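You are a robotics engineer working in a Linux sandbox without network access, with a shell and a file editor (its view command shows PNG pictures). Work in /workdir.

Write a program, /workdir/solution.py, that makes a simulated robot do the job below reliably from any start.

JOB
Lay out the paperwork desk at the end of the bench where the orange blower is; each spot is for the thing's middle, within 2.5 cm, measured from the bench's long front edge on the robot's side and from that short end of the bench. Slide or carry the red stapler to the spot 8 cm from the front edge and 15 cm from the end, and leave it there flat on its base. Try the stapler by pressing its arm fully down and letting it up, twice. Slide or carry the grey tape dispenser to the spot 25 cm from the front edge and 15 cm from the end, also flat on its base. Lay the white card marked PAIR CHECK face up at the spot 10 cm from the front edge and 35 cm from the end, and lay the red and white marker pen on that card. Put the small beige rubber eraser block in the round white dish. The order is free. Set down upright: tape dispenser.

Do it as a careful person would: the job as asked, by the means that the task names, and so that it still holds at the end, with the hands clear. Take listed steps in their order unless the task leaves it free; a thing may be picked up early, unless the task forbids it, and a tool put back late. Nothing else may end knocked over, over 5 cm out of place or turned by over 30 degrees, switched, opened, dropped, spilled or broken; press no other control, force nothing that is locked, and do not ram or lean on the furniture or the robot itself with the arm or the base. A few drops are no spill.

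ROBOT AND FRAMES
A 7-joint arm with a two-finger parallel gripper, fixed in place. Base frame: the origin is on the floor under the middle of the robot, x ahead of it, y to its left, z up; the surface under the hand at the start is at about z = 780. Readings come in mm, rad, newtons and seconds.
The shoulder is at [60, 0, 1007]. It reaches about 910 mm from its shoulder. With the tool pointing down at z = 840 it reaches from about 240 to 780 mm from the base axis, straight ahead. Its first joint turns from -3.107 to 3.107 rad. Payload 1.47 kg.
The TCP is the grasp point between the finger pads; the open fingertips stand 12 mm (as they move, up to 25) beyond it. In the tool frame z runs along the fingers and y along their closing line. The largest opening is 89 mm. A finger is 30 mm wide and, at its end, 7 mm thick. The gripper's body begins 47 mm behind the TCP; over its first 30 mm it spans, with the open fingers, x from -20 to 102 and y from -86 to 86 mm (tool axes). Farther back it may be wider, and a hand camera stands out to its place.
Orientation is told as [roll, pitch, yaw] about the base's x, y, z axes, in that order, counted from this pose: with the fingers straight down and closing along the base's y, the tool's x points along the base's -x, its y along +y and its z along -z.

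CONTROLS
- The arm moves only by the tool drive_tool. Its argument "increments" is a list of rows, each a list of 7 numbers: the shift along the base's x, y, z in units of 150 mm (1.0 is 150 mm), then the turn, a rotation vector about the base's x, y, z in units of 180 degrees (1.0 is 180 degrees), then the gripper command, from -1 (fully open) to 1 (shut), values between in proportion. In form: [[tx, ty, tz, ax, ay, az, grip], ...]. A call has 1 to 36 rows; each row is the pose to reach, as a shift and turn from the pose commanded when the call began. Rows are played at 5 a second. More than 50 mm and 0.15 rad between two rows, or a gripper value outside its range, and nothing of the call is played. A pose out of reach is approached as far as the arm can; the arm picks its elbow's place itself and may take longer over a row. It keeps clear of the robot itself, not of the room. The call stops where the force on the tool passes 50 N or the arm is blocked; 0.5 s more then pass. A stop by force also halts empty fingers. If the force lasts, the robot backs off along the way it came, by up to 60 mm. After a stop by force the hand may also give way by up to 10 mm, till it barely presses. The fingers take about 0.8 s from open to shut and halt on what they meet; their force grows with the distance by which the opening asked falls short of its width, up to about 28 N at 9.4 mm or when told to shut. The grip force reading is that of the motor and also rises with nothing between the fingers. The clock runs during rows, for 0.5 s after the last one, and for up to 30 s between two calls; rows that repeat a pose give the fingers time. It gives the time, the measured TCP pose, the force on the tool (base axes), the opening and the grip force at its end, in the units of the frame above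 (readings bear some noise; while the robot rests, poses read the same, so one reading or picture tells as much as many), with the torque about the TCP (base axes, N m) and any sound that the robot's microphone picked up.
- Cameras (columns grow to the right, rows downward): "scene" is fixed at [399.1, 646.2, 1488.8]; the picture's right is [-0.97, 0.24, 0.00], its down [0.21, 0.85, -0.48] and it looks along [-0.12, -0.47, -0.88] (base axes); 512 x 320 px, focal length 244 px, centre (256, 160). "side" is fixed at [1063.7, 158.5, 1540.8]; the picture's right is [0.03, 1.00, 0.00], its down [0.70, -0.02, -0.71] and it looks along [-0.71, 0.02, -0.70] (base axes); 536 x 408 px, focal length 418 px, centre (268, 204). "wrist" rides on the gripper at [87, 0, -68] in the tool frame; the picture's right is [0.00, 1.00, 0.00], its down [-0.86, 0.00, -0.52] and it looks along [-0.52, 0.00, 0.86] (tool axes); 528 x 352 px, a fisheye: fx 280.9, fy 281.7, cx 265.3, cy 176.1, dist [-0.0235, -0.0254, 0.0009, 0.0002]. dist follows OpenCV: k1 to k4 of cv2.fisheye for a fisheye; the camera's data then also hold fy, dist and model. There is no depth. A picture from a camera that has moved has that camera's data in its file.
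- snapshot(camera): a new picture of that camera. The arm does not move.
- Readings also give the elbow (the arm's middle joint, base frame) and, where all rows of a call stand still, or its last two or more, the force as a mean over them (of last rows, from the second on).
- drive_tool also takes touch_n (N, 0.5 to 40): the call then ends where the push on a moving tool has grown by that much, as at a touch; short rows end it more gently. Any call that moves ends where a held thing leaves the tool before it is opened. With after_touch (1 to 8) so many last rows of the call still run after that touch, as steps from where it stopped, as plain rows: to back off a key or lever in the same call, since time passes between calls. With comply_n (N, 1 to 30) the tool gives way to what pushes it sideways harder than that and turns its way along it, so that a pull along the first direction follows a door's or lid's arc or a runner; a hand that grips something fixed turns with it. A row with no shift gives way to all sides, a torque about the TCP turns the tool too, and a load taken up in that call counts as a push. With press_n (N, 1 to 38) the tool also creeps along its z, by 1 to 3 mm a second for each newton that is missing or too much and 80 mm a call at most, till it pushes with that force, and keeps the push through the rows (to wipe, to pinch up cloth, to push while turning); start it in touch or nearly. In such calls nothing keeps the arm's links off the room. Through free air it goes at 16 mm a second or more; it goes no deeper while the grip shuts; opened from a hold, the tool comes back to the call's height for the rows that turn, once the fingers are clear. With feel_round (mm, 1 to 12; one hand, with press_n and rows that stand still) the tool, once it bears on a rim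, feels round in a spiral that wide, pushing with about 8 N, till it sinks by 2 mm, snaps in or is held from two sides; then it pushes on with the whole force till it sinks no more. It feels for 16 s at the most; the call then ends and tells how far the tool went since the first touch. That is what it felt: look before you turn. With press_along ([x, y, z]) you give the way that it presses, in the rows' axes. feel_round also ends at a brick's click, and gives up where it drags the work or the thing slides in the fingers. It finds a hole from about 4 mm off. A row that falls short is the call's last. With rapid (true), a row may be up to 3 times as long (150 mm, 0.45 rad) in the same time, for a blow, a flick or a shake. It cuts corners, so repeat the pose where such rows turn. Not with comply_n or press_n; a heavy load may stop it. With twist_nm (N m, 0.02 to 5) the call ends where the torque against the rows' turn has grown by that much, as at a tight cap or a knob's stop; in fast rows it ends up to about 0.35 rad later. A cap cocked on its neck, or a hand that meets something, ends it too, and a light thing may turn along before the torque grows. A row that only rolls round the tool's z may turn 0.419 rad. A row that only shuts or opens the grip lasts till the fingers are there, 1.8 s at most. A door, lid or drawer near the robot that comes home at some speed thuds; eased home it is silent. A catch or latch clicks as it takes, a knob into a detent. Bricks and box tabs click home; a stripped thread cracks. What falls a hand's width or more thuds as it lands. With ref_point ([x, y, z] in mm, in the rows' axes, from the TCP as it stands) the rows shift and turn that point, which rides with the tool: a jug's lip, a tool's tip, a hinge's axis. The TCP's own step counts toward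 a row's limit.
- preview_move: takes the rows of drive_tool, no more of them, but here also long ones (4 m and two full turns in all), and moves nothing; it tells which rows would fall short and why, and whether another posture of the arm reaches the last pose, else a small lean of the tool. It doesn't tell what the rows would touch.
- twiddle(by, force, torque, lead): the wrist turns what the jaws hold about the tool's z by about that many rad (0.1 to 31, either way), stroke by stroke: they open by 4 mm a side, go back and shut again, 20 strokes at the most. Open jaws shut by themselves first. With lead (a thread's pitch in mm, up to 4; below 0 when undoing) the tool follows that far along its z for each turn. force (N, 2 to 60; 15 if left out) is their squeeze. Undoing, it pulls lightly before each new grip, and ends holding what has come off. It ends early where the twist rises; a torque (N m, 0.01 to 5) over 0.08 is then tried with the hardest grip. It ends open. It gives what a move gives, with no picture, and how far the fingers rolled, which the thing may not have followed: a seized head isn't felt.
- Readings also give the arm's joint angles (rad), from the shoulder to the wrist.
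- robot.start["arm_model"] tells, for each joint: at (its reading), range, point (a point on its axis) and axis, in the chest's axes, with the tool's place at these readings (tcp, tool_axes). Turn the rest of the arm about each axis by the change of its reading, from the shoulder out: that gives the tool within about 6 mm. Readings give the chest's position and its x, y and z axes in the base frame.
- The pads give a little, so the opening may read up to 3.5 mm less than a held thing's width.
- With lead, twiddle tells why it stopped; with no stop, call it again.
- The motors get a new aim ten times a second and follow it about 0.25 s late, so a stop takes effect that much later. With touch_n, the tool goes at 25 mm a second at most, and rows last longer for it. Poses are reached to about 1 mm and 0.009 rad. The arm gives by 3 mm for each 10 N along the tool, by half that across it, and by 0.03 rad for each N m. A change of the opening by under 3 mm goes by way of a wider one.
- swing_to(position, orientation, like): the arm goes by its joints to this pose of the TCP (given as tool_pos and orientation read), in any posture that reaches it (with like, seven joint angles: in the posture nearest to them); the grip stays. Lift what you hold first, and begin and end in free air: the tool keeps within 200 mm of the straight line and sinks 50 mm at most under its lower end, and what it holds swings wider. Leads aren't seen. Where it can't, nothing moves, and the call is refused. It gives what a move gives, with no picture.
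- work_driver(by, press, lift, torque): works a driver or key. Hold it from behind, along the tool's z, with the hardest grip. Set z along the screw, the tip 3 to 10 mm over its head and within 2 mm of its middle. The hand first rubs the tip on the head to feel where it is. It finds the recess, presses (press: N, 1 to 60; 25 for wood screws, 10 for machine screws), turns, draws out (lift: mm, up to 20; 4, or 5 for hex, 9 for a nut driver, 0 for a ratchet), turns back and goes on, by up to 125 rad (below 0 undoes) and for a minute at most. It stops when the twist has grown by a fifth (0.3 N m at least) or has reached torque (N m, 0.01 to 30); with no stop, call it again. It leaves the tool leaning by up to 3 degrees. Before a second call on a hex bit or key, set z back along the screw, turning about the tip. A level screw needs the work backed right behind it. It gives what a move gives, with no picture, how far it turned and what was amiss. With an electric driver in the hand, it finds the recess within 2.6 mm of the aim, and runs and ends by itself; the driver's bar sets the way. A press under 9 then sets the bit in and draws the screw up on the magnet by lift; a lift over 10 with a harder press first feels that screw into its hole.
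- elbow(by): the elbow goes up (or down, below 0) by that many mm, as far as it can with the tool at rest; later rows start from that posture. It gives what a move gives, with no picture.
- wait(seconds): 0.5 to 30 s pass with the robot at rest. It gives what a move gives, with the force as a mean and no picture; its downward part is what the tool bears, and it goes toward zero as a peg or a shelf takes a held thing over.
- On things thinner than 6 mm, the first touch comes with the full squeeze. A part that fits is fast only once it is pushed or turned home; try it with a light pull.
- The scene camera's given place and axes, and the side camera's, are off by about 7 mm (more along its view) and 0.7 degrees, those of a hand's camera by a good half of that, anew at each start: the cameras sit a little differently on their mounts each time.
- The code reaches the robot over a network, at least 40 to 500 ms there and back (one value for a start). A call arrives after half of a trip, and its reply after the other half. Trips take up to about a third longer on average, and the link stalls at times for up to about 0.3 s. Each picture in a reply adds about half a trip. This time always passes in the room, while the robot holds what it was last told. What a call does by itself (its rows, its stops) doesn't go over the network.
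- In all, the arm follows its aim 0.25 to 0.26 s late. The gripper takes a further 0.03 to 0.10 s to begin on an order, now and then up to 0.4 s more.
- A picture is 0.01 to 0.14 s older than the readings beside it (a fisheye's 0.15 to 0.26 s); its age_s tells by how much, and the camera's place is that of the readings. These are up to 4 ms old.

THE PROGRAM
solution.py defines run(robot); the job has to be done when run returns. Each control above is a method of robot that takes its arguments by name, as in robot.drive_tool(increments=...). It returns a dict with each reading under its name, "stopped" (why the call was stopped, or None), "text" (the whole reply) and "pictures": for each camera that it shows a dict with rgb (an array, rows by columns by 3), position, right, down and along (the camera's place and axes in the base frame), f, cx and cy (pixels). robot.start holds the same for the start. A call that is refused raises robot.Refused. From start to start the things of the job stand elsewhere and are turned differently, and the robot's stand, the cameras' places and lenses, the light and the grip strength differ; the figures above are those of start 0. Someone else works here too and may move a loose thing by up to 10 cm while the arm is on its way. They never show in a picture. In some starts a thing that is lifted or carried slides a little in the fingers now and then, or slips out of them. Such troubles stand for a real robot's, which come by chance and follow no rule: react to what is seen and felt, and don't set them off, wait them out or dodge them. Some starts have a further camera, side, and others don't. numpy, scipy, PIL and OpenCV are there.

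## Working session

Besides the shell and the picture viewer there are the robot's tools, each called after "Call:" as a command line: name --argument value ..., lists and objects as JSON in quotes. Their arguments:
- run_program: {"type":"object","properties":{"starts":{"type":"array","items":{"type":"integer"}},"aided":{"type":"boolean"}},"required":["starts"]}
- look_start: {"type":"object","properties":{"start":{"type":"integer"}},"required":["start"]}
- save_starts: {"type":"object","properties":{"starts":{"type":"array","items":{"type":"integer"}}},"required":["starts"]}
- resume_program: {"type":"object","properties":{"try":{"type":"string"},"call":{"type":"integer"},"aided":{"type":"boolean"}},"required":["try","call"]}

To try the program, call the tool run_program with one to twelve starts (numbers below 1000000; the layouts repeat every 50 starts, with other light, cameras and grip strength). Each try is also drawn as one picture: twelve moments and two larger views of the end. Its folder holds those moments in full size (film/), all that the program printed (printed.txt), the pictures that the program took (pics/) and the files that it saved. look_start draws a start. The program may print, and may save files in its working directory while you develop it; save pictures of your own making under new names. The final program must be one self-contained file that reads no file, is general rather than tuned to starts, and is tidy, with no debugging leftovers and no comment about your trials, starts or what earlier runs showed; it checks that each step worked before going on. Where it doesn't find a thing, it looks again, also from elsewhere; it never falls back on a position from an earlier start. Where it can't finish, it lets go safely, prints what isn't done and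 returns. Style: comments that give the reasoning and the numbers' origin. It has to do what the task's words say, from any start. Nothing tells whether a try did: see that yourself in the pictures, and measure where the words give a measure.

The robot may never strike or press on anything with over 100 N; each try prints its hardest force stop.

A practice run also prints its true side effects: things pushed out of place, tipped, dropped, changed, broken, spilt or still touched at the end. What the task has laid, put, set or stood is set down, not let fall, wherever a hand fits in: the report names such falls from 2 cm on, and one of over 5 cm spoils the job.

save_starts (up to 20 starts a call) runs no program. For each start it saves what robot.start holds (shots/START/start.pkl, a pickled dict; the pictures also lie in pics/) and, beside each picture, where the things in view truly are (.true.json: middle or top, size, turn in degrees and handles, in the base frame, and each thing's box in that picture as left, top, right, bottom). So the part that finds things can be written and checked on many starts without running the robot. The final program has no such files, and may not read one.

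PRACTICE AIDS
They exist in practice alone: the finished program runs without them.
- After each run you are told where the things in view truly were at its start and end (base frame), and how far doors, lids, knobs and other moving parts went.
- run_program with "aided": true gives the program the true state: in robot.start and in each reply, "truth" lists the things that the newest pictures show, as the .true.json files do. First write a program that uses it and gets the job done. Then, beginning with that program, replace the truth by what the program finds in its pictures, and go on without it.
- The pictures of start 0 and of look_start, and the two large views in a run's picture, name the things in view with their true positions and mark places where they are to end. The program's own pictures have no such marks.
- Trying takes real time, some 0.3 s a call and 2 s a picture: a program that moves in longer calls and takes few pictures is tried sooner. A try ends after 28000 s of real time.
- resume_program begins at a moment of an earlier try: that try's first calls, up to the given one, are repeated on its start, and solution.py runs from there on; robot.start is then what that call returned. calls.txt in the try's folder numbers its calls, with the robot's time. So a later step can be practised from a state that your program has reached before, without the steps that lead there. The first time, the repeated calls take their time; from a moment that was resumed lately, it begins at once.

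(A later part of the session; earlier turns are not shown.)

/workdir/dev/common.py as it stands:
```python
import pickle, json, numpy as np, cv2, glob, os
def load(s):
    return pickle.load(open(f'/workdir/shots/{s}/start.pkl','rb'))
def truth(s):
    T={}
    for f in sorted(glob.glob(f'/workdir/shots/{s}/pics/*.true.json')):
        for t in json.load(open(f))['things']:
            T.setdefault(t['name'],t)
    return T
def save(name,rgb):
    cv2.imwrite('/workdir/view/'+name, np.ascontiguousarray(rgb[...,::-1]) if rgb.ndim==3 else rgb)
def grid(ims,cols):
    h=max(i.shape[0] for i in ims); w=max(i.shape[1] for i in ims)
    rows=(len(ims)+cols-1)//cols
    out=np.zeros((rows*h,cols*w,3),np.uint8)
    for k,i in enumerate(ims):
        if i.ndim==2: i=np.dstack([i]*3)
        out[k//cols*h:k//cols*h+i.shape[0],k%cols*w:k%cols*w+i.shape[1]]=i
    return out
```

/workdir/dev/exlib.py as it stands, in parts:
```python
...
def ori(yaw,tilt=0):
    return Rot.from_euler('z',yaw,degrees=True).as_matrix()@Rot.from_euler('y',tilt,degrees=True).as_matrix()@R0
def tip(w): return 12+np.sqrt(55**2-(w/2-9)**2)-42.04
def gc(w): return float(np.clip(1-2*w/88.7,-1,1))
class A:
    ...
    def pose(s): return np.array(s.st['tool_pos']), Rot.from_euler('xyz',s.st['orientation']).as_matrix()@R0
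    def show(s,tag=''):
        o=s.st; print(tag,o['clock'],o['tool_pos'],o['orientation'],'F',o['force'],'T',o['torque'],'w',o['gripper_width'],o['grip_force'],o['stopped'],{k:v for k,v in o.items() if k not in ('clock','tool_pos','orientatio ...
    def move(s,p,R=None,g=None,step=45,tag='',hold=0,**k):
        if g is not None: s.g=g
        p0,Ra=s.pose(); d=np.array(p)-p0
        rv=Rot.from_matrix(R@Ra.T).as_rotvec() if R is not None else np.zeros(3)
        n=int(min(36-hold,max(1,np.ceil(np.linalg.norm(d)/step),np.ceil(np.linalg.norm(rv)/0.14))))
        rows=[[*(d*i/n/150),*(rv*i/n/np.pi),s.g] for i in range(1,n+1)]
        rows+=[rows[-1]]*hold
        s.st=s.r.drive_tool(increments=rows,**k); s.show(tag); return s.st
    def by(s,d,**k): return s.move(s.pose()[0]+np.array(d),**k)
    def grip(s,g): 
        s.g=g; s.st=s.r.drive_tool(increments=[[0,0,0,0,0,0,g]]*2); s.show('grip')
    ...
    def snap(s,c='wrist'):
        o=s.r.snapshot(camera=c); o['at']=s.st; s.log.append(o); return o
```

View /workdir/view/a.png

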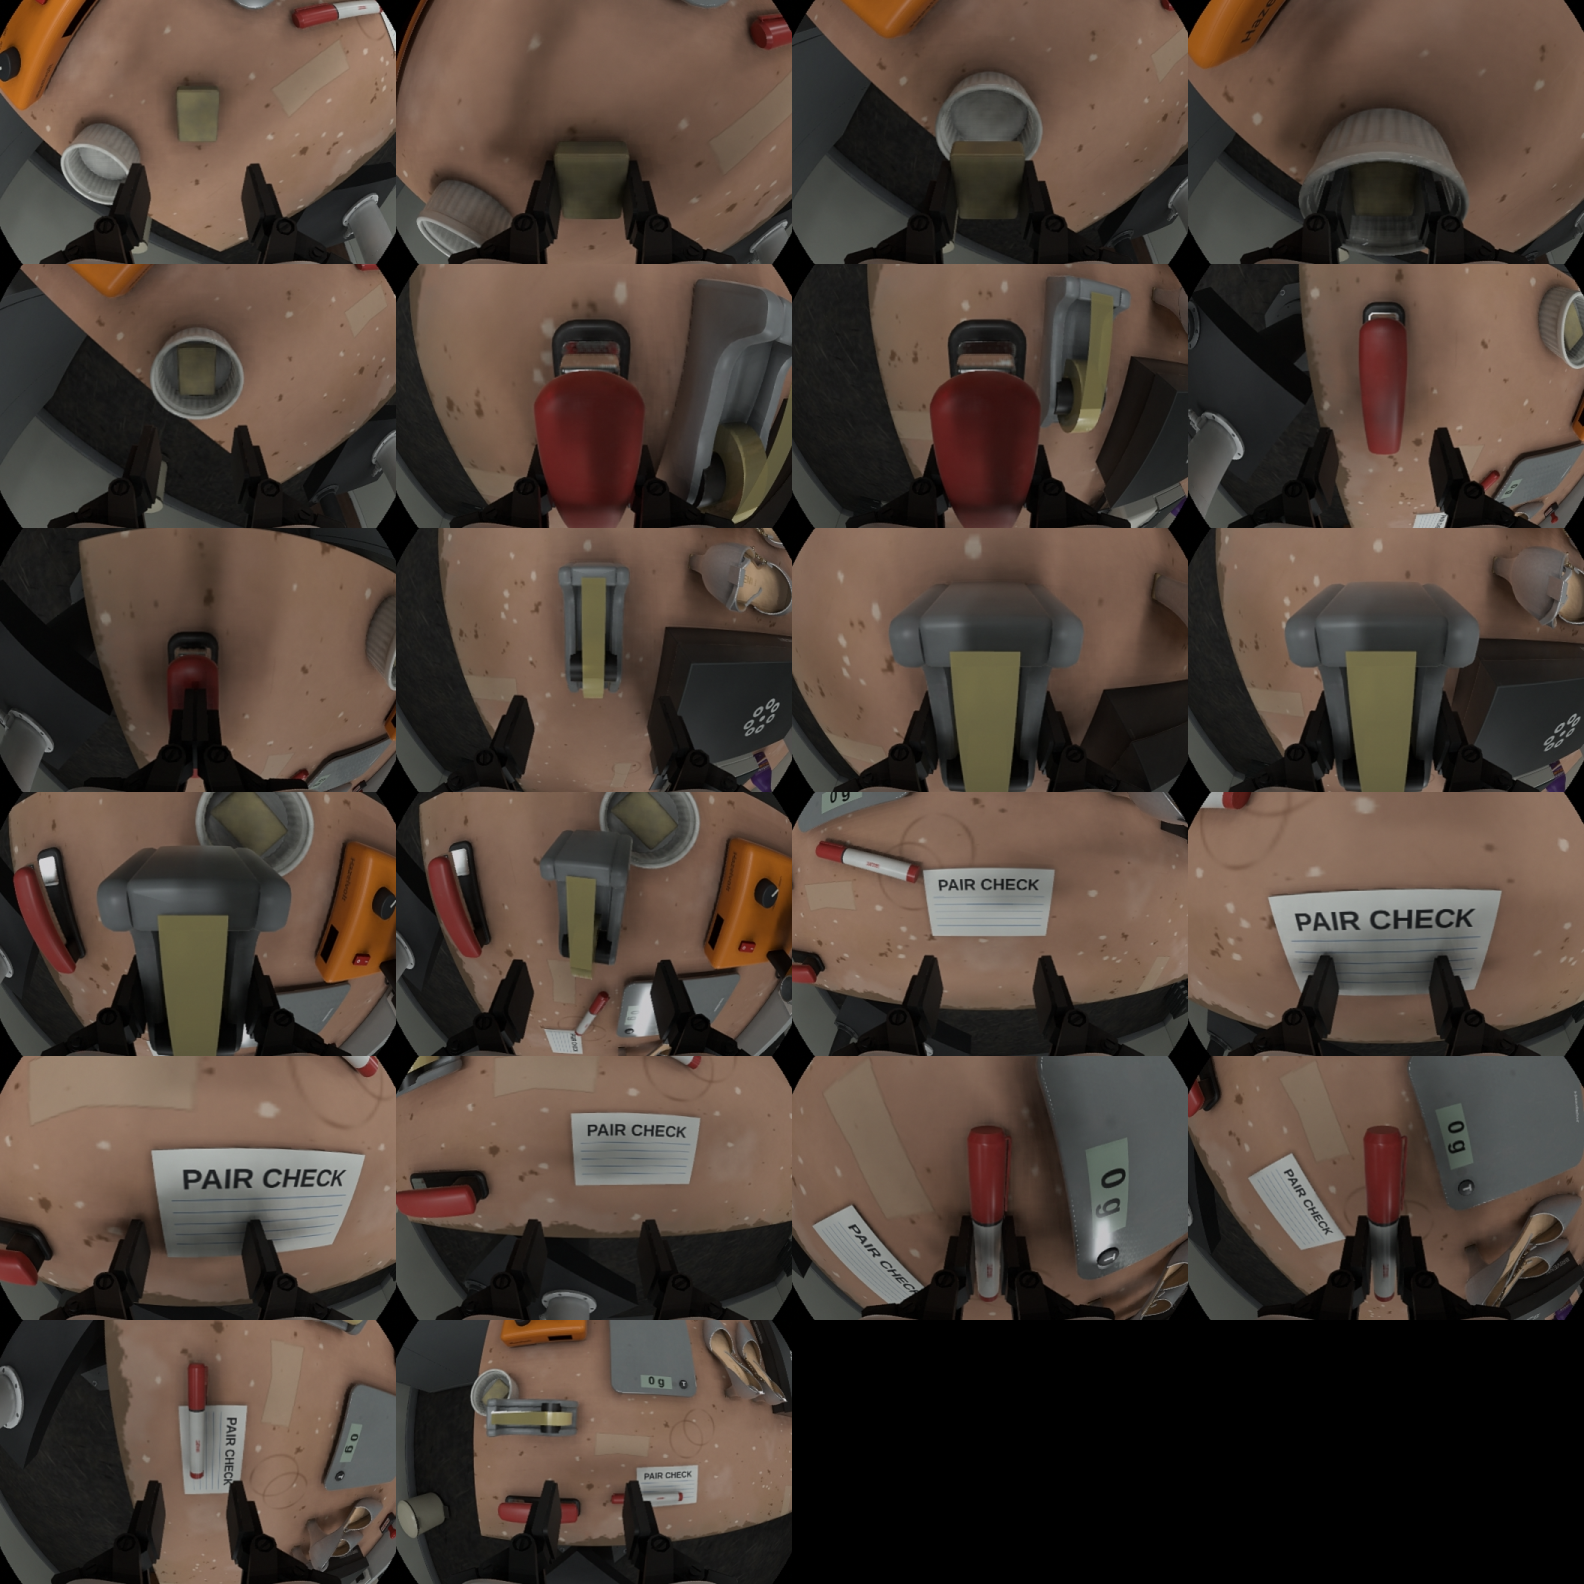

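```bash
cd /workdir; sed -i "s/o\['stopped'\],{k:v for k,v in o.items() if k not in/(o['stopped'] or '')[:60],{k:v for k,v in o.items() if not k.startswith('stopped') and k not in/" dev/exlib.py; cat dev/exlib.py > solution.py; cat >> solution.py <<'E'
def run(robot):
    a=A(robot)
    T={t['name']:t for t in robot.start['truth']}
    b=np.array(T['bench end']['top'][:2]); U=np.array([1,-1])/2**.5; V=np.array([1,1])/2**.5
    C=b-240*U-170*V
    W=lambda u,v,z:np.array([*(C+u*U+v*V),z])
    P=lambda n,z:np.array([*T[n]['centre'][:2],z])
    def see(n='check card'):
        o=a.snap(); T.update({t['name']:t for t in o['truth']})
        d=np.array(T[n]['centre'])-a.pose()[0]
        print('   >>',n,n in [t['name'] for t in o['truth']],'rel',np.round([d[:2]@U,d[:2]@V,d[2]]),T[n]['yaw'],T[n]['tilt'])
    a.move(W(200,150,1000),ori(-45))
    R=ori(-135)
    a.move(P('check card',900),R,g=gc(50)); a.move(P('check card',812),R); a.move(P('check card',795),R,step=2,touch_n=3); see()
    a.by([*(-100*V),0],step=10,press_n=6); see()
    for f,step in [(6,10),(6,4),(3,10),(12,10)]:
        print('force',f,'step',step)
        a.by([0,0,10]); a.move(P('check card',812),R); a.move(P('check card',795),R,step=2,touch_n=3); see()
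        a.by([*(-100*U),0],step=step,press_n=f); see()
        a.by([*(100*U),0],step=step,press_n=f); see()
    print('plain rows')
    a.by([0,0,10]); a.move(P('check card',812),R); a.move(P('check card',795),R,step=2,touch_n=3); a.by([0,0,-2.5],hold=2); see()
    a.by([*(-100*U),-2.5],step=10); see()
    print('pinch')
    R=ori(-45)
    a.move(P('check card',900),R,g=-1); a.move(P('check card',805),R); a.move(P('check card',785),R,step=2,touch_n=3); see()
    a.by([0,0,4.5]); a.grip(gc(68)); see(); a.by([0,0,15],step=5); see(); a.by([*(-60*U),0],step=15); see(); a.by([0,0,-25],step=2,touch_n=2); a.grip(-1); a.by([0,0,100]); see()
    print('dish')
    R=ori(-135)
    a.move(P('dipping dish',930),R,g=gc(40),hold=3); see('dipping dish'); a.move(P('dipping dish',818),R,step=25); a.by([*(-90*U),0],step=8); see('dipping dish'); a.by([*(5*U),0]); a.by([0,0,110]); see('dipping dish')
    pickle.dump(a.log,open('log.pkl','wb'))
E
```

```text
(no output)
```

Call:
run_program --starts '[14]' --aided true

```text
start 14: the program ran to its end; ended at 90 s after 69 calls; force stops 0; side effects: dip dish was pushed out of place; picture: runs/005_start14/film.png
truly, at the start (base frame, mm): stapler middle [484.0, 35.0, 796.0], turned -45.0 degrees; bench end top [325.0, 340.0, 780.0], turned -45.0 degrees; stapler arm middle [485.0, 34.0, 821.0], turned to -0.0 degrees (shut 0.0, open 9.0); tape dispenser middle [690.0, 2.0, 816.0], turned -45.0 degrees; check card middle [587.0, 119.0, 781.0], turned -45.0 degrees; marker pen middle [445.0, 304.0, 789.0], turned -45.0 degrees; crepe eraser middle [445.0, 474.0, 788.0], turned -45.0 degrees; dip dish top [310.0, 453.0, 788.0], turned 23.0 degrees; dipping dish middle [310.0, 453.0, 803.0], turned 23.0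 degrees; heat dial middle [426.0, 617.0, 840.0], turned to -45.0 degrees (shut -45.0, open 45.0); blower switch middle [480.0, 566.0, 836.0], turned to -12.0 degrees (shut -12.0, open 12.0); blower head middle [514.0, 656.0, 945.0], turned to -0.0 degrees (shut -30.0, open 25.0); hot-air blower middle [491.0, 633.0, 872.0], turned -45.0 degrees
truly, at the end (base frame, mm): stapler middle [479.0, 30.0, 796.0], turned -44.0 degrees; bench end top [325.0, 340.0, 780.0], turned -45.0 degrees; stapler arm middle [480.0, 29.0, 821.0], turned to -0.0 degrees (shut 0.0, open 9.0); tape dispenser middle [700.0, -4.0, 816.0], turned -43.0 degrees; check card middle [522.0, 96.0, 781.0], turned -43.0 degrees; marker pen middle [445.0, 304.0, 789.0], turned -45.0 degrees; crepe eraser middle [445.0, 474.0, 788.0], turned -45.0 degrees; dip dish top [251.0, 515.0, 788.0], turned 28.0 degrees; dipping dish middle [251.0, 515.0, 803.0], turned 28.0 degrees; heat dial middle [426.0, 617.0, 840.0], turned to -45.0 degrees (shut -45.0, open 45.0); blower switch middle [480.0, 566.0, 836.0], turned to -12.0 degrees (shut -12.0, open 12.0); hot-air blower middle [491.0, 633.0, 872.0], turned -45.0 degrees; blower head middle [514.0, 656.0, 945.0], turned to -0.0 degrees (shut -30.0, open 25.0); parcel scale middle [576.0, 414.0, 789.0], turned -45.0 degrees; parcel scale tare button middle [554.0, 314.0, 799.0], slid to -0.0 (shut 0.0, open 2.0)
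truly, parts that move: stapler arm turns from 0 (shut) to 9 (open) degrees: -0 at the start, -0 to 1.5 on the way, -0 at the end; heat dial turns from -45 (shut) to 45 (open) degrees: -45 at the start, -45 to -45 on the way, -45 at the end; blower switch turns from -12 (shut) to 12 (open) degrees: -12 at the start, -12 to -12 on the way, -12 at the end; blower head turns from -30 (shut) to 25 (open) degrees: -0 at the start, -0 to -0 on the way, -0 at the end; parcel scale tare button slides from 0 (shut) to 2 (open) mm: -0 at the start, -0 to -0 on the way, -0 at the end; silver left shoe ankle chain turns from -70 (shut) to 70 (open) degrees: 0 at the start, 0 to 0 on the way, 0 at the end; silver right shoe ankle chain turns from -70 (shut) to 70 (open) degrees: 0 at the start, 0 to 0 on the way, 0 at the end
n force': [-1.57, -0.09, 3.52]}
   >> check card True rel [  1.  -1. -24.] -42.0 0
 61.8 [491.7, 125.4, 804.5] [0.012, 0.004, -2.36] F [2.8, -2.6, 7.3] T [-0.2, -0.19, 0.04] w 51.1 2.7  {}
   >> check card True rel [ 42.   1. -24.] -43.0 0
pinch
 65.0 [520.4, 95.8, 895.2] [-0.012, -0.007, -0.782] F [-0.6, 0.5, 0.2] T [0.02, -0.01, -0.03] w 88.8 0.1  {}
 66.2 [523.0, 96.0, 804.5] [-0.005, 0.0, -0.785] F [0.0, 0.6, 0.0] T [-0.01, -0.04, -0.01] w 88.8 0.1  {}
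 67.8 [522.7, 96.9, 800.8] [-0.009, -0.002, -0.786] F [1.5, 2.3, 1.4] T [-0.12, 0.13, -0.01] w 88.8 0.1 stopped in row 5: the force on the tool changed by as much a {}
   >> check card True rel [  0.  -1. -20.] -43.0 0
 68.7 [522.4, 95.4, 804.3] [-0.002, 0.0, -0.787] F [0.2, 0.2, -0.6] T [-0.04, 0.06, 0.04] w 88.8 0.0  {}
grip 70.1 [522.5, 95.7, 804.4] [0.0, 0.0, -0.787] F [-0.1, 0.2, 0.2] T [0.0, -0.04, 0.0] w 67.6 0.0  {'mean force': [0.09, 0.01, 0.01]}
   >> check card True rel [ -1.  -0. -23.] -43.0 0
 71.5 [522.1, 96.7, 821.2] [0.002, 0.0, -0.787] F [-0.6, -0.4, -0.4] T [-0.02, -0.02, -0.02] w 67.9 0.2  {}
   >> check card True rel [  0.  -1. -40.] -43.0 0
 73.1 [479.6, 137.9, 820.9] [0.002, -0.002, -0.787] F [0.3, 0.4, -0.3] T [0.02, -0.04, -0.01] w 67.3 0.1  {}
   >> check card True rel [ 60.   0. -40.] -43.0 0
 76.2 [480.0, 138.6, 801.4] [0.0, 0.0, -0.787] F [-0.5, -0.3, 0.6] T [0.03, -0.01, -0.01] w 67.9 0.1 stopped in row 11: the force on the tool changed by as much  {}
grip 77.6 [479.9, 138.5, 801.4] [0.0, 0.0, -0.787] F [0.2, -0.2, 0.4] T [-0.01, 0.0, -0.05] w 88.8 0.2  {'mean force': [-0.15, -0.07, 0.06]}
 78.8 [478.9, 138.1, 902.5] [0.002, 0.0, -0.787] F [0.4, -0.5, 1.0] T [-0.01, -0.04, 0.02] w 88.8 0.1  {}
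   >> check card True rel [  60.    1. -122.] -43.0 0
dish
 82.5 [308.5, 452.9, 931.1] [0.002, 0.004, -2.355] F [1.0, -0.8, -0.6] T [-0.02, 0.02, 0.01] w 39.6 0.1  {'mean force': [-0.19, 0.36, 0.32]}
   >> dipping dish True rel [   1.    1. -128.] 23.0 0
 84.3 [313.5, 454.2, 816.3] [-0.002, 0.0, -2.356] F [-0.6, -0.5, 0.5] T [-0.02, -0.01, -0.02] w 39.6 0.1  {}
 87.3 [248.6, 517.7, 816.5] [-0.002, 0.002, -2.355] F [-0.3, -0.1, -0.8] T [-0.02, 0.01, -0.02] w 39.6 0.0  {}
   >> dipping dish True rel [  4.  -0. -14.] 28.0 0
 88.3 [252.0, 514.8, 816.5] [-0.004, 0.002, -2.356] F [0.4, 0.5, -0.1] T [0.01, -0.02, -0.01] w 39.6 0.1  {}
 89.7 [253.0, 515.9, 926.5] [-0.004, 0.002, -2.356] F [-0.5, 0.0, 0.4] T [0.0, -0.02, 0.0] w 39.6 0.1  {}
   >> dipping dish True rel [  -1.   -2. -124.] 28.0 0
```

```bash
cd /workdir; grep -E -B1 ">>|force " runs/005_start14/printed.txt | grep -v '^--' | cut -c1-130 | head -42; cd dev; python3 -c "
from common import *
L=pickle.load(open('../runs/005_start14/log.pkl','rb'))
W=[o['pictures']['wrist']['rgb'] for o in L if 'wrist' in o['pictures']]
save('a.png',cv2.resize(grid([W[i] for i in (0,1,3,4,6,7,12,13,15,16,17,22)],4),None,fx=.6,fy=.6,interpolation=cv2.INTER_AREA))
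"
```

```text
 6.1 [585.6, 118.8, 811.3] [0.0, 0.002, -2.354] F [-0.1, 0.0, 0.4] T [-0.03, -0.04, -0.04] w 50.0 0.1  {}
 7.8 [586.0, 118.9, 805.1] [0.0, 0.0, -2.354] F [-0.4, -0.7, 0.2] T [0.0, -0.02, -0.01] w 50.0 0.3 stopped in row 6: the force on 
   >> check card True rel [  1.   1. -24.] -45.0 0
 10.6 [517.6, 49.0, 805.1] [0.0, 0.007, -2.355] F [0.9, 2.1, 6.0] T [0.08, 0.0, 0.01] w 50.5 0.8  {}
   >> check card True rel [  2.  23. -24.] -45.0 0
force 6 step 10
 12.4 [535.5, 65.4, 813.6] [-0.002, 0.0, -2.356] F [0.0, 0.1, 0.4] T [0.0, -0.04, -0.02] w 50.1 0.0  {}
 14.2 [534.9, 63.9, 805.1] [-0.002, -0.002, -2.356] F [0.4, 0.7, -0.3] T [-0.03, 0.01, 0.04] w 50.1 0.2 stopped in row 6: the forc
   >> check card True rel [  0.  -1. -24.] -45.0 0
 17.0 [464.8, 135.3, 804.7] [0.005, 0.0, -2.358] F [1.1, -1.5, 5.5] T [-0.13, -0.18, 0.02] w 50.8 1.7  {}
   >> check card True rel [ 41.   1. -24.] -45.0 0
 20.4 [534.0, 65.3, 802.9] [-0.005, 0.0, -2.354] F [-3.7, 1.5, 7.5] T [0.12, 0.1, 0.17] w 52.0 3.9  {}
   >> check card True rel [ 38.   3. -17.] -43.0 5
force 6 step 4
 22.5 [561.3, 39.7, 812.4] [0.0, -0.002, -2.349] F [-0.8, 0.5, 2.5] T [-0.01, -0.02, 0.02] w 50.3 0.2  {}
 23.8 [562.1, 39.8, 811.5] [0.005, 0.002, -2.351] F [-1.3, -0.3, 0.9] T [0.01, -0.02, -0.04] w 50.3 0.0 stopped in row 3: the forc
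   >> check card True rel [  0.   1. -26.] -42.0 5
 29.5 [492.5, 110.1, 804.7] [0.005, 0.005, -2.355] F [1.7, -2.8, 6.2] T [-0.1, -0.06, 0.04] w 50.5 1.8  {}
   >> check card True rel [ 32.   1. -24.] -41.0 0
 35.3 [561.5, 40.9, 804.8] [-0.007, 0.002, -2.352] F [-2.7, 1.9, 7.1] T [0.1, 0.2, -0.06] w 50.5 1.9  {}
   >> check card True rel [ -8.   2. -24.] -41.0 0
force 3 step 10
 37.1 [558.0, 47.9, 812.9] [0.0, 0.003, -2.353] F [0.4, 0.2, -0.5] T [0.03, -0.03, 0.0] w 49.9 0.1  {}
 38.9 [557.3, 47.5, 805.1] [0.005, -0.002, -2.354] F [0.3, -0.8, 0.4] T [0.04, 0.0, -0.03] w 49.9 0.2 stopped in row 6: the force 
   >> check card True rel [ -1.   0. -24.] -40.0 0
 41.7 [486.5, 118.6, 805.0] [0.011, -0.002, -2.353] F [1.2, -0.7, 3.4] T [-0.06, -0.08, 0.0] w 50.1 1.5  {}
   >> check card True rel [ 54.   2. -24.] -40.0 0
 44.5 [556.6, 47.7, 805.0] [0.0, -0.002, -2.356] F [-1.5, 0.7, 2.6] T [0.04, 0.03, 0.01] w 50.0 0.5  {}
   >> check card True rel [  3.   3. -24.] -42.0 0
force 12 step 10
 46.2 [561.3, 49.2, 811.8] [0.004, -0.002, -2.356] F [-0.8, 0.8, 0.8] T [-0.02, 0.0, -0.02] w 50.0 0.0  {}
 48.0 [561.9, 48.4, 805.3] [-0.004, 0.003, -2.356] F [0.7, 0.7, -0.4] T [-0.03, 0.0, -0.01] w 50.0 0.1 stopped in row 6: the force
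   >> check card True rel [ -0.  -1. -24.] -42.0 0
 50.8 [496.4, 117.1, 804.1] [0.014, 0.01, -2.36] F [3.4, -3.6, 11.6] T [-0.31, -0.15, 0.03] w 51.6 3.4  {}
   >> check card True rel [ 27.   0. -23.] -42.0 0
 53.5 [562.4, 51.4, 804.3] [-0.012, 0.007, -2.355] F [-3.6, 3.8, 12.3] T [0.18, 0.29, -0.03] w 51.6 4.2  {}
   >> check card True rel [ -4.   2. -23.] -42.0 0
 55.6 [560.6, 53.7, 812.8] [-0.004, 0.003, -2.354] F [0.5, 0.3, -0.2] T [0.0, 0.04, -0.02] w 49.8 0.0  {}
 57.5 [560.9, 54.3, 805.3] [-0.004, 0.003, -2.356] F [-1.0, 0.9, 0.1] T [-0.02, -0.04, -0.04] w 49.8 0.0 stopped in row 6: the for
 58.7 [561.4, 54.2, 805.0] [-0.002, 0.003, -2.356] F [-2.1, 0.9, 4.7] T [-0.05, 0.04, 0.01] w 50.5 0.0  {'mean force': [-1.57, -0.
   >> check card True rel [  1.  -1. -24.] -42.0 0
 61.8 [491.7, 125.4, 804.5] [0.012, 0.004, -2.36] F [2.8, -2.6, 7.3] T [-0.2, -0.19, 0.04] w 51.1 2.7  {}
```

View /workdir/view/a.png

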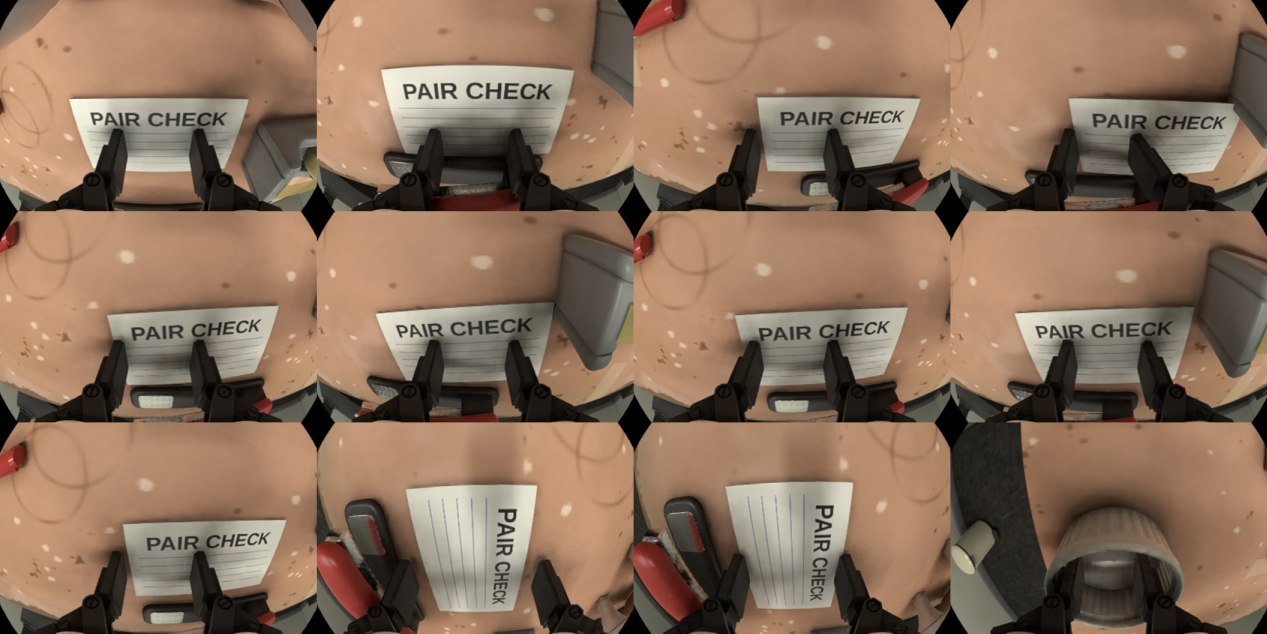

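```bash
cd /workdir; cat dev/exlib.py > solution.py; cat >> solution.py <<'E'
def run(robot):
    a=A(robot); a.show=lambda tag='':None
    T={t['name']:t for t in robot.start['truth']}
    b=np.array(T['bench end']['top'][:2]); U=np.array([1,-1])/2**.5; V=np.array([1,1])/2**.5
    C=b-240*U-170*V
    W=lambda u,v,z:np.array([*(C+u*U+v*V),z])
    P=lambda n,z:np.array([*T[n]['centre'][:2],z])
    def see(n='check card'):
        o=a.snap(); T.update({t['name']:t for t in o['truth']})
        d=np.array(T[n]['centre'])-a.pose()[0]
        print('   >>',n in [t['name'] for t in o['truth']],'rel',np.round([d[:2]@U,d[:2]@V,d[2]]),T[n]['yaw'],T[n]['tilt'],a.st['tool_pos'][2],a.st['force'],a.st['gripper_width'],a.st['grip_force'],a.st['stopped'] and a.st['stopped'][:30])
    a.move(W(200,150,1000),ori(-45))
    print('pinch')
    R=ori(-45)
    a.move(P('check card',900),R,g=gc(84)); a.move(P('check card',805),R); a.move(P('check card',785),R,step=2,touch_n=3); see()
    a.by([0,0,3.2]); see(); a.grip(gc(72)); see(); a.by([0,0,15],step=5); see(); a.by([*(-80*V),0],step=15); see(); a.by([0,0,-25],step=2,touch_n=2); a.grip(-1); a.by([0,0,100]); see()
    for yaw,w in ((-135,50),(-45,30),(-135,0)):
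      R=ori(yaw)
      for f,step in [(12,10),(20,10),(20,25)]:
        print('yaw',yaw,'force',f,'step',step)
        a.by([0,0,10]); a.move(P('check card',815),R,g=gc(w)); a.move(P('check card',795),R,step=2,touch_n=3)
        a.by([0,0,0],hold=5,press_n=f)
        sg=-1 if (np.array(T['check card']['centre'][:2])-C)@U>400 else 1
        a.by([*(sg*120*U),0],step=step,press_n=f); see()
    a.by([0,0,100]); see()
    pickle.dump(a.log,open('log.pkl','wb'))
E
```

```text
(no output)
```

Call:
run_program --starts '[0]' --aided true

```text
start 0: the program ran to its end; ended at 107 s after 73 calls; force stops 2, the hardest at 50 N; side effects: none; picture: runs/006_start0/film.png
truly, at the start (base frame, mm): stapler middle [645.0, -48.0, 796.0], turned -45.0 degrees; bench end top [325.0, 340.0, 780.0], turned -45.0 degrees; stapler arm middle [646.0, -49.0, 821.0], turned to -0.0 degrees (shut 0.0, open 9.0); tape dispenser middle [682.0, 26.0, 816.0], turned -45.0 degrees; check card middle [523.0, 156.0, 781.0], turned -45.0 degrees; marker pen middle [473.0, 291.0, 789.0], turned 115.0 degrees; crepe eraser middle [343.0, 439.0, 788.0], turned 1.0 degrees; dip dish top [287.0, 549.0, 788.0], turned -40.0 degrees; dipping dish middle [287.0, 549.0, 803.0], turned -40.0 degrees; parcel scale tare button middle [554.0, 314.0, 799.0], slid to -0.0 (shut 0.0, open 2.0); short end of the ankle strap middle [629.0, 235.0, 866.0]; blower switch middle [480.0, 566.0, 836.0], turned to -12.0 degrees (shut -12.0, open 12.0); heat dial middle [426.0, 617.0, 840.0], turned to -45.0 degrees (shut -45.0, open 45.0); parcel scale middle [576.0, 414.0, 789.0], turned -45.0 degrees
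truly, at the end (base frame, mm): stapler middle [645.0, -48.0, 796.0], turned -45.0 degrees; bench end top [325.0, 340.0, 780.0], turned -45.0 degrees; stapler arm middle [646.0, -49.0, 821.0], turned to -0.0 degrees (shut 0.0, open 9.0); tape dispenser middle [682.0, 26.0, 816.0], turned -45.0 degrees; check card middle [548.0, 206.0, 781.0], turned -49.0 degrees; marker pen middle [380.0, 381.0, 788.0], turned 50.0 degrees; crepe eraser middle [343.0, 439.0, 788.0], turned 1.0 degrees; dip dish top [287.0, 549.0, 788.0], turned -40.0 degrees; short end of the ankle strap middle [629.0, 235.0, 866.0]; short end of the ankle strap middle [693.0, 173.0, 866.0]; ankle strap middle [678.0, 238.0, 843.0]; parcel scale tare button middle [554.0, 314.0, 799.0], slid to -0.0 (shut 0.0, open 2.0); silver left shoe ankle chain middle [698.0, 248.0, 827.0], turned to 0.0 degrees (shut -70.0, open 70.0); left party shoe middle [705.0, 302.0, 834.0], turned -41.0 degrees; silver right shoe ankle chain middle [721.0, 224.0, 827.0], turned to 0.0 degrees (shut -70.0, open 70.0); ankle strap middle [740.0, 170.0, 841.0]
truly, parts that move: stapler arm turns from 0 (shut) to 9 (open) degrees: -0 at the start, -0 to -0 on the way, -0 at the end; parcel scale tare button slides from 0 (shut) to 2 (open) mm: -0 at the start, -0 to -0 on the way, -0 at the end; blower switch turns from -12 (shut) to 12 (open) degrees: -12 at the start, -12 to -12 on the way, -12 at the end; heat dial turns from -45 (shut) to 45 (open) degrees: -45 at the start, -45 to -45 on the way, -45 at the end; blower head turns from -30 (shut) to 25 (open) degrees: -0 at the start, -0 to -0 on the way, -0 at the end; silver left shoe ankle chain turns from -70 (shut) to 70 (open) degrees: 0 at the start, 0 to 0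 on the way, 0 at the end; silver right shoe ankle chain turns from -70 (shut) to 70 (open) degrees: 0 at the start, 0 to 0 on the way, 0 at the end
pinch
   >> True rel [  0.  -0. -13.] -45.0 0 794.4 [-0.3, -0.1, 0.0] 84.0 0.6 stopped in row 9: the force on
   >> True rel [ -0.   1. -16.] -45.0 0 797.5 [-0.2, 0.4, 0.7] 84.0 0.0 None
   >> True rel [ -1.   2. -15.] -45.0 5 799.3 [-0.8, -0.7, 3.9] 72.5 1.5 None
   >> True rel [  0.   1. -31.] -45.0 0 812.0 [0.4, -0.6, 0.1] 72.1 0.0 None
   >> True rel [  0.  82. -31.] -45.0 0 812.1 [-0.5, 0.7, -0.6] 72.1 0.1 None
   >> True rel [  -1.   83. -118.] -44.0 0 898.8 [-1.3, 0.0, -0.5] 88.8 0.1 None
yaw -135 force 12 step 10
   >> True rel [ 31.   2. -23.] -47.0 0 804.3 [3.4, -4.0, 12.1] 51.6 3.7 None
yaw -135 force 20 step 10
   >> True rel [ 22.   2. -23.] -48.0 0 803.7 [5.3, -6.2, 20.3] 52.7 6.5 None
yaw -135 force 20 step 25
   >> True rel [ -8.  -0. -25.] -48.0 0 805.7 [1.7, -1.4, -0.2] 50.0 0.1 stopped in row 4: the held thi
yaw -45 force 12 step 10
   >> True rel [-12.   3. -26.] -49.0 0 806.9 [-2.9, 3.6, 12.6] 30.5 0.7 None
yaw -45 force 20 step 10
   >> True rel [ -6.  -1. -26.] -49.0 0 807.4 [-0.5, 0.5, 1.0] 30.0 0.7 stopped in row 4: the held thi
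yaw -45 force 20 step 25
   >> True rel [  7.  -0. -26.] -47.0 0 807.0 [0.3, 0.7, 2.0] 30.2 0.0 stopped in row 5: the force on
yaw -135 force 12 step 10
   >> True rel [-10.   2. -25.] -48.0 0 806.3 [-3.3, 3.2, 11.4] 0.1 21.7 None
yaw -135 force 20 step 10
   >> True rel [  7.   1. -26.] -48.0 0 806.9 [0.6, 0.1, 1.3] 0.1 22.3 stopped in row 12: the force o
yaw -135 force 20 step 25
   >> True rel [-13.   1. -25.] -48.0 0 806.2 [-6.2, 4.6, 19.1] 0.1 22.2 None
   >> True rel [ -16.    5. -113.] -49.0 0 893.8 [0.2, 0.2, 0.0] 0.1 22.9 None
```

```bash
cd /workdir
cat dev/exlib.py > solution.py; cat >> solution.py <<'E'
def run(robot):
    a=A(robot); a.show=lambda tag='':None
    T={t['name']:t for t in robot.start['truth']}
    b=np.array(T['bench end']['top'][:2]); U=np.array([1,-1])/2**.5; V=np.array([1,1])/2**.5
    C=b-240*U-170*V
    W=lambda u,v,z:np.array([*(C+u*U+v*V),z])
    P=lambda n,z:np.array([*T[n]['centre'][:2],z])
    def look(p,yaw,tilt,dist):
        R=ori(yaw,tilt); along=R@np.array([-.52,0,.86])
        a.move(p-along*dist-R@np.array([87,0,-68]),R,hold=2); a.snap()
    a.move(W(200,150,1000),ori(-45))
    for n,z in (('stapler',810),('tape dispenser',810)):
        R=ori(-45)
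        a.move(P(n,950),R,g=gc(80)); a.move(P(n,z),R,step=25); a.grip(1); a.move(P(n,900),R,step=20)
        a.move(W(330,110,900),R); a.move(W(330,110,z+10),R);a.move(W(330,110,z-5),R,step=3,touch_n=3); a.grip(-1); a.by([0,0,130])
        p=W(330,110,800)
        for yaw,tilt,dist in ((-45,30,250),(-45,-20,250),(-90,0,250),(-135,-28,270),(-135,30,250),(-180,0,250),(-225,-20,250),(-135,0,250)):
            look(p,yaw,tilt,dist)
        if n=='stapler':
            a.move(W(330,110,950),R); a.move(W(330,110,z),R,step=25); a.grip(1); a.by([0,0,40]); a.move(W(100,80,z+40),R); a.move(W(100,80,z-5),R,step=3,touch_n=3); a.grip(-1); a.by([0,0,130])
    a.move(W(330,110,1000),R)
    for n in ('marker pen','crepe eraser','dipping dish'):
        for yaw,tilt,dist in ((-45,30,250),(-135,10,250),(-225,-15,250)):
            look(P(n,790),yaw,tilt,dist)
    pickle.dump(a.log,open('log.pkl','wb'))
E
```

```text
(no output)
```

Call:
run_program --starts '[0]' --aided true

```text
start 0: the program ran to its end; ended at 133 s after 78 calls; force stops 1, the hardest at 50 N; side effects: none; picture: runs/007_start0/film.png
truly, at the start (base frame, mm): stapler middle [645.0, -48.0, 796.0], turned -45.0 degrees; bench end top [325.0, 340.0, 780.0], turned -45.0 degrees; stapler arm middle [646.0, -49.0, 821.0], turned to -0.0 degrees (shut 0.0, open 9.0); tape dispenser middle [682.0, 26.0, 816.0], turned -45.0 degrees; check card middle [523.0, 156.0, 781.0], turned -45.0 degrees; marker pen middle [473.0, 291.0, 789.0], turned 115.0 degrees; crepe eraser middle [343.0, 439.0, 788.0], turned 1.0 degrees; dip dish top [287.0, 549.0, 788.0], turned -40.0 degrees; dipping dish middle [287.0, 549.0, 803.0], turned -40.0 degrees; parcel scale tare button middle [554.0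, 314.0, 799.0], slid to -0.0 (shut 0.0, open 2.0); short end of the ankle strap middle [629.0, 235.0, 866.0]; blower switch middle [480.0, 566.0, 836.0], turned to -12.0 degrees (shut -12.0, open 12.0); heat dial middle [426.0, 617.0, 840.0], turned to -45.0 degrees (shut -45.0, open 45.0); parcel scale middle [576.0, 414.0, 789.0], turned -45.0 degrees
truly, at the end (base frame, mm): stapler middle [167.0, 371.0, 796.0], turned -46.0 degrees; bench end top [325.0, 340.0, 780.0], turned -45.0 degrees; stapler arm middle [168.0, 370.0, 821.0], turned to -0.0 degrees (shut 0.0, open 9.0); tape dispenser middle [347.0, 234.0, 816.0], turned -45.0 degrees; check card middle [523.0, 156.0, 781.0], turned -45.0 degrees; marker pen middle [473.0, 291.0, 789.0], turned 115.0 degrees; crepe eraser middle [343.0, 439.0, 788.0], turned 1.0 degrees; dip dish top [287.0, 549.0, 788.0], turned -40.0 degrees; dipping dish middle [287.0, 549.0, 803.0], turned -40.0 degrees; heat dial middle [426.0, 617.0, 840.0], turned to -45.0 degrees (shut -45.0, open 45.0); blower switch middle [480.0, 566.0, 836.0], turned to -12.0 degrees (shut -12.0, open 12.0); hot-air blower middle [491.0, 633.0, 872.0], turned -45.0 degrees; blower head middle [514.0, 656.0, 945.0], turned to -0.0 degrees (shut -30.0, open 25.0); parcel scale middle [576.0, 414.0, 789.0], turned -45.0 degrees; parcel scale tare button middle [554.0, 314.0, 799.0], slid to -0.0 (shut 0.0, open 2.0); short end of the ankle strap middle [629.0, 235.0, 866.0]
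truly, parts that move: stapler arm turns from 0 (shut) to 9 (open) degrees: -0 at the start, -0 to 2.9 on the way, -0 at the end; parcel scale tare button slides from 0 (shut) to 2 (open) mm: -0 at the start, -0 to -0 on the way, -0 at the end; blower switch turns from -12 (shut) to 12 (open) degrees: -12 at the start, -12 to -12 on the way, -12 at the end; heat dial turns from -45 (shut) to 45 (open) degrees: -45 at the start, -45 to -45 on the way, -45 at the end; blower head turns from -30 (shut) to 25 (open) degrees: -0 at the start, -0 to -0 on the way, -0 at the end; silver right shoe ankle chain turns from -70 (shut) to 70 (open) degrees: 0 at the start, 0 to 0 on the way, 0 at the end; silver left shoe ankle chain turns from -70 (shut) to 70 (open) degrees: 0 at the start, 0 to 0 on the way, 0 at the end
```

```bash
cd /workdir/dev; python3 -c "
from common import *
L=pickle.load(open('../runs/007_start0/log.pkl','rb'))
W=[o['pictures']['wrist']['rgb'][50:300,120:410] for o in L]
save('a.png',grid(W,5))
for i,o in enumerate(L):
    print(i,o['at']['tool_pos'],(o['at']['stopped'] or '')[:50],[(t['name'][:8],t['centre'],t['yaw']) for t in o['truth'] if t['name'] in ('stapler','tape dispenser')])
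"
```

```text
0 [373.5, 208.6, 949.5]  [('stapler', [346.0, 235.0, 796.0], -46.0), ('tape dis', [684.0, 27.0, 816.0], -44.0)]
1 [281.8, 298.7, 923.5]  [('stapler', [346.0, 235.0, 796.0], -46.0), ('tape dis', [684.0, 27.0, 816.0], -44.0)]
2 [346.3, 276.8, 947.5]  [('stapler', [346.0, 235.0, 796.0], -46.0), ('tape dis', [684.0, 27.0, 816.0], -44.0)]
3 [434.5, 321.7, 919.1]  [('stapler', [346.0, 235.0, 796.0], -46.0), ('tape dis', [684.0, 27.0, 816.0], -44.0)]
4 [321.0, 209.1, 949.3]  [('stapler', [346.0, 235.0, 796.0], -46.0), ('tape dis', [684.0, 27.0, 816.0], -44.0)]
5 [388.7, 232.2, 946.9]  [('stapler', [346.0, 235.0, 796.0], -46.0), ('tape dis', [684.0, 27.0, 816.0], -44.0)]
6 [410.0, 170.2, 924.0]  [('stapler', [346.0, 235.0, 796.0], -46.0), ('tape dis', [684.0, 27.0, 816.0], -44.0)]
7 [376.1, 264.6, 946.6]  [('stapler', [346.0, 235.0, 796.0], -46.0), ('tape dis', [684.0, 27.0, 816.0], -44.0)]
8 [372.5, 208.0, 949.4]  [('stapler', [167.0, 371.0, 796.0], -46.0), ('tape dis', [347.0, 234.0, 816.0], -45.0)]
9 [281.9, 299.0, 923.2]  [('stapler', [167.0, 371.0, 796.0], -46.0), ('tape dis', [347.0, 234.0, 816.0], -45.0)]
10 [346.5, 277.0, 946.9]  [('stapler', [167.0, 371.0, 796.0], -46.0), ('tape dis', [347.0, 234.0, 816.0], -45.0)]
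11 [433.7, 322.3, 919.7]  [('stapler', [167.0, 371.0, 796.0], -46.0), ('tape dis', [347.0, 234.0, 816.0], -45.0)]
12 [321.4, 208.2, 948.8]  [('stapler', [167.0, 371.0, 796.0], -46.0), ('tape dis', [347.0, 234.0, 816.0], -45.0)]
13 [389.0, 232.5, 946.9]  [('stapler', [167.0, 371.0, 796.0], -46.0), ('tape dis', [347.0, 234.0, 816.0], -45.0)]
14 [409.5, 170.7, 923.9]  [('stapler', [167.0, 371.0, 796.0], -46.0), ('tape dis', [347.0, 234.0, 816.0], -45.0)]
15 [376.8, 264.5, 946.0]  [('stapler', [167.0, 371.0, 796.0], -46.0), ('tape dis', [347.0, 234.0, 816.0], -45.0)]
16 [498.5, 266.1, 939.0]  [('stapler', [167.0, 371.0, 796.0], -46.0), ('tape dis', [347.0, 234.0, 816.0], -45.0)]
17 [485.0, 302.6, 942.3]  [('stapler', [167.0, 371.0, 796.0], -46.0), ('tape dis', [347.0, 234.0, 816.0], -45.0)]
18 [529.2, 234.9, 920.7]  [('stapler', [167.0, 371.0, 796.0], -46.0), ('tape dis', [347.0, 234.0, 816.0], -45.0)]
19 [409.6, 367.3, 933.8]  [('stapler', [167.0, 371.0, 796.0], -46.0), ('tape dis', [347.0, 234.0, 816.0], -45.0)]
20 [407.9, 368.5, 933.9]  [('stapler', [167.0, 371.0, 796.0], -46.0), ('tape dis', [347.0, 234.0, 816.0], -45.0)]
21 [400.2, 382.8, 920.9]  [('stapler', [167.0, 371.0, 796.0], -46.0), ('tape dis', [347.0, 234.0, 816.0], -45.0)]
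22 [342.2, 475.4, 933.3]  [('stapler', [167.0, 371.0, 796.0], -46.0), ('tape dis', [347.0, 234.0, 816.0], -45.0)]
23 [342.4, 475.4, 933.3]  [('stapler', [167.0, 371.0, 796.0], -46.0), ('tape dis', [347.0, 234.0, 816.0], -45.0)]
24 [343.6, 492.1, 920.9]  [('stapler', [167.0, 371.0, 796.0], -46.0), ('tape dis', [347.0, 234.0, 816.0], -45.0)]
```

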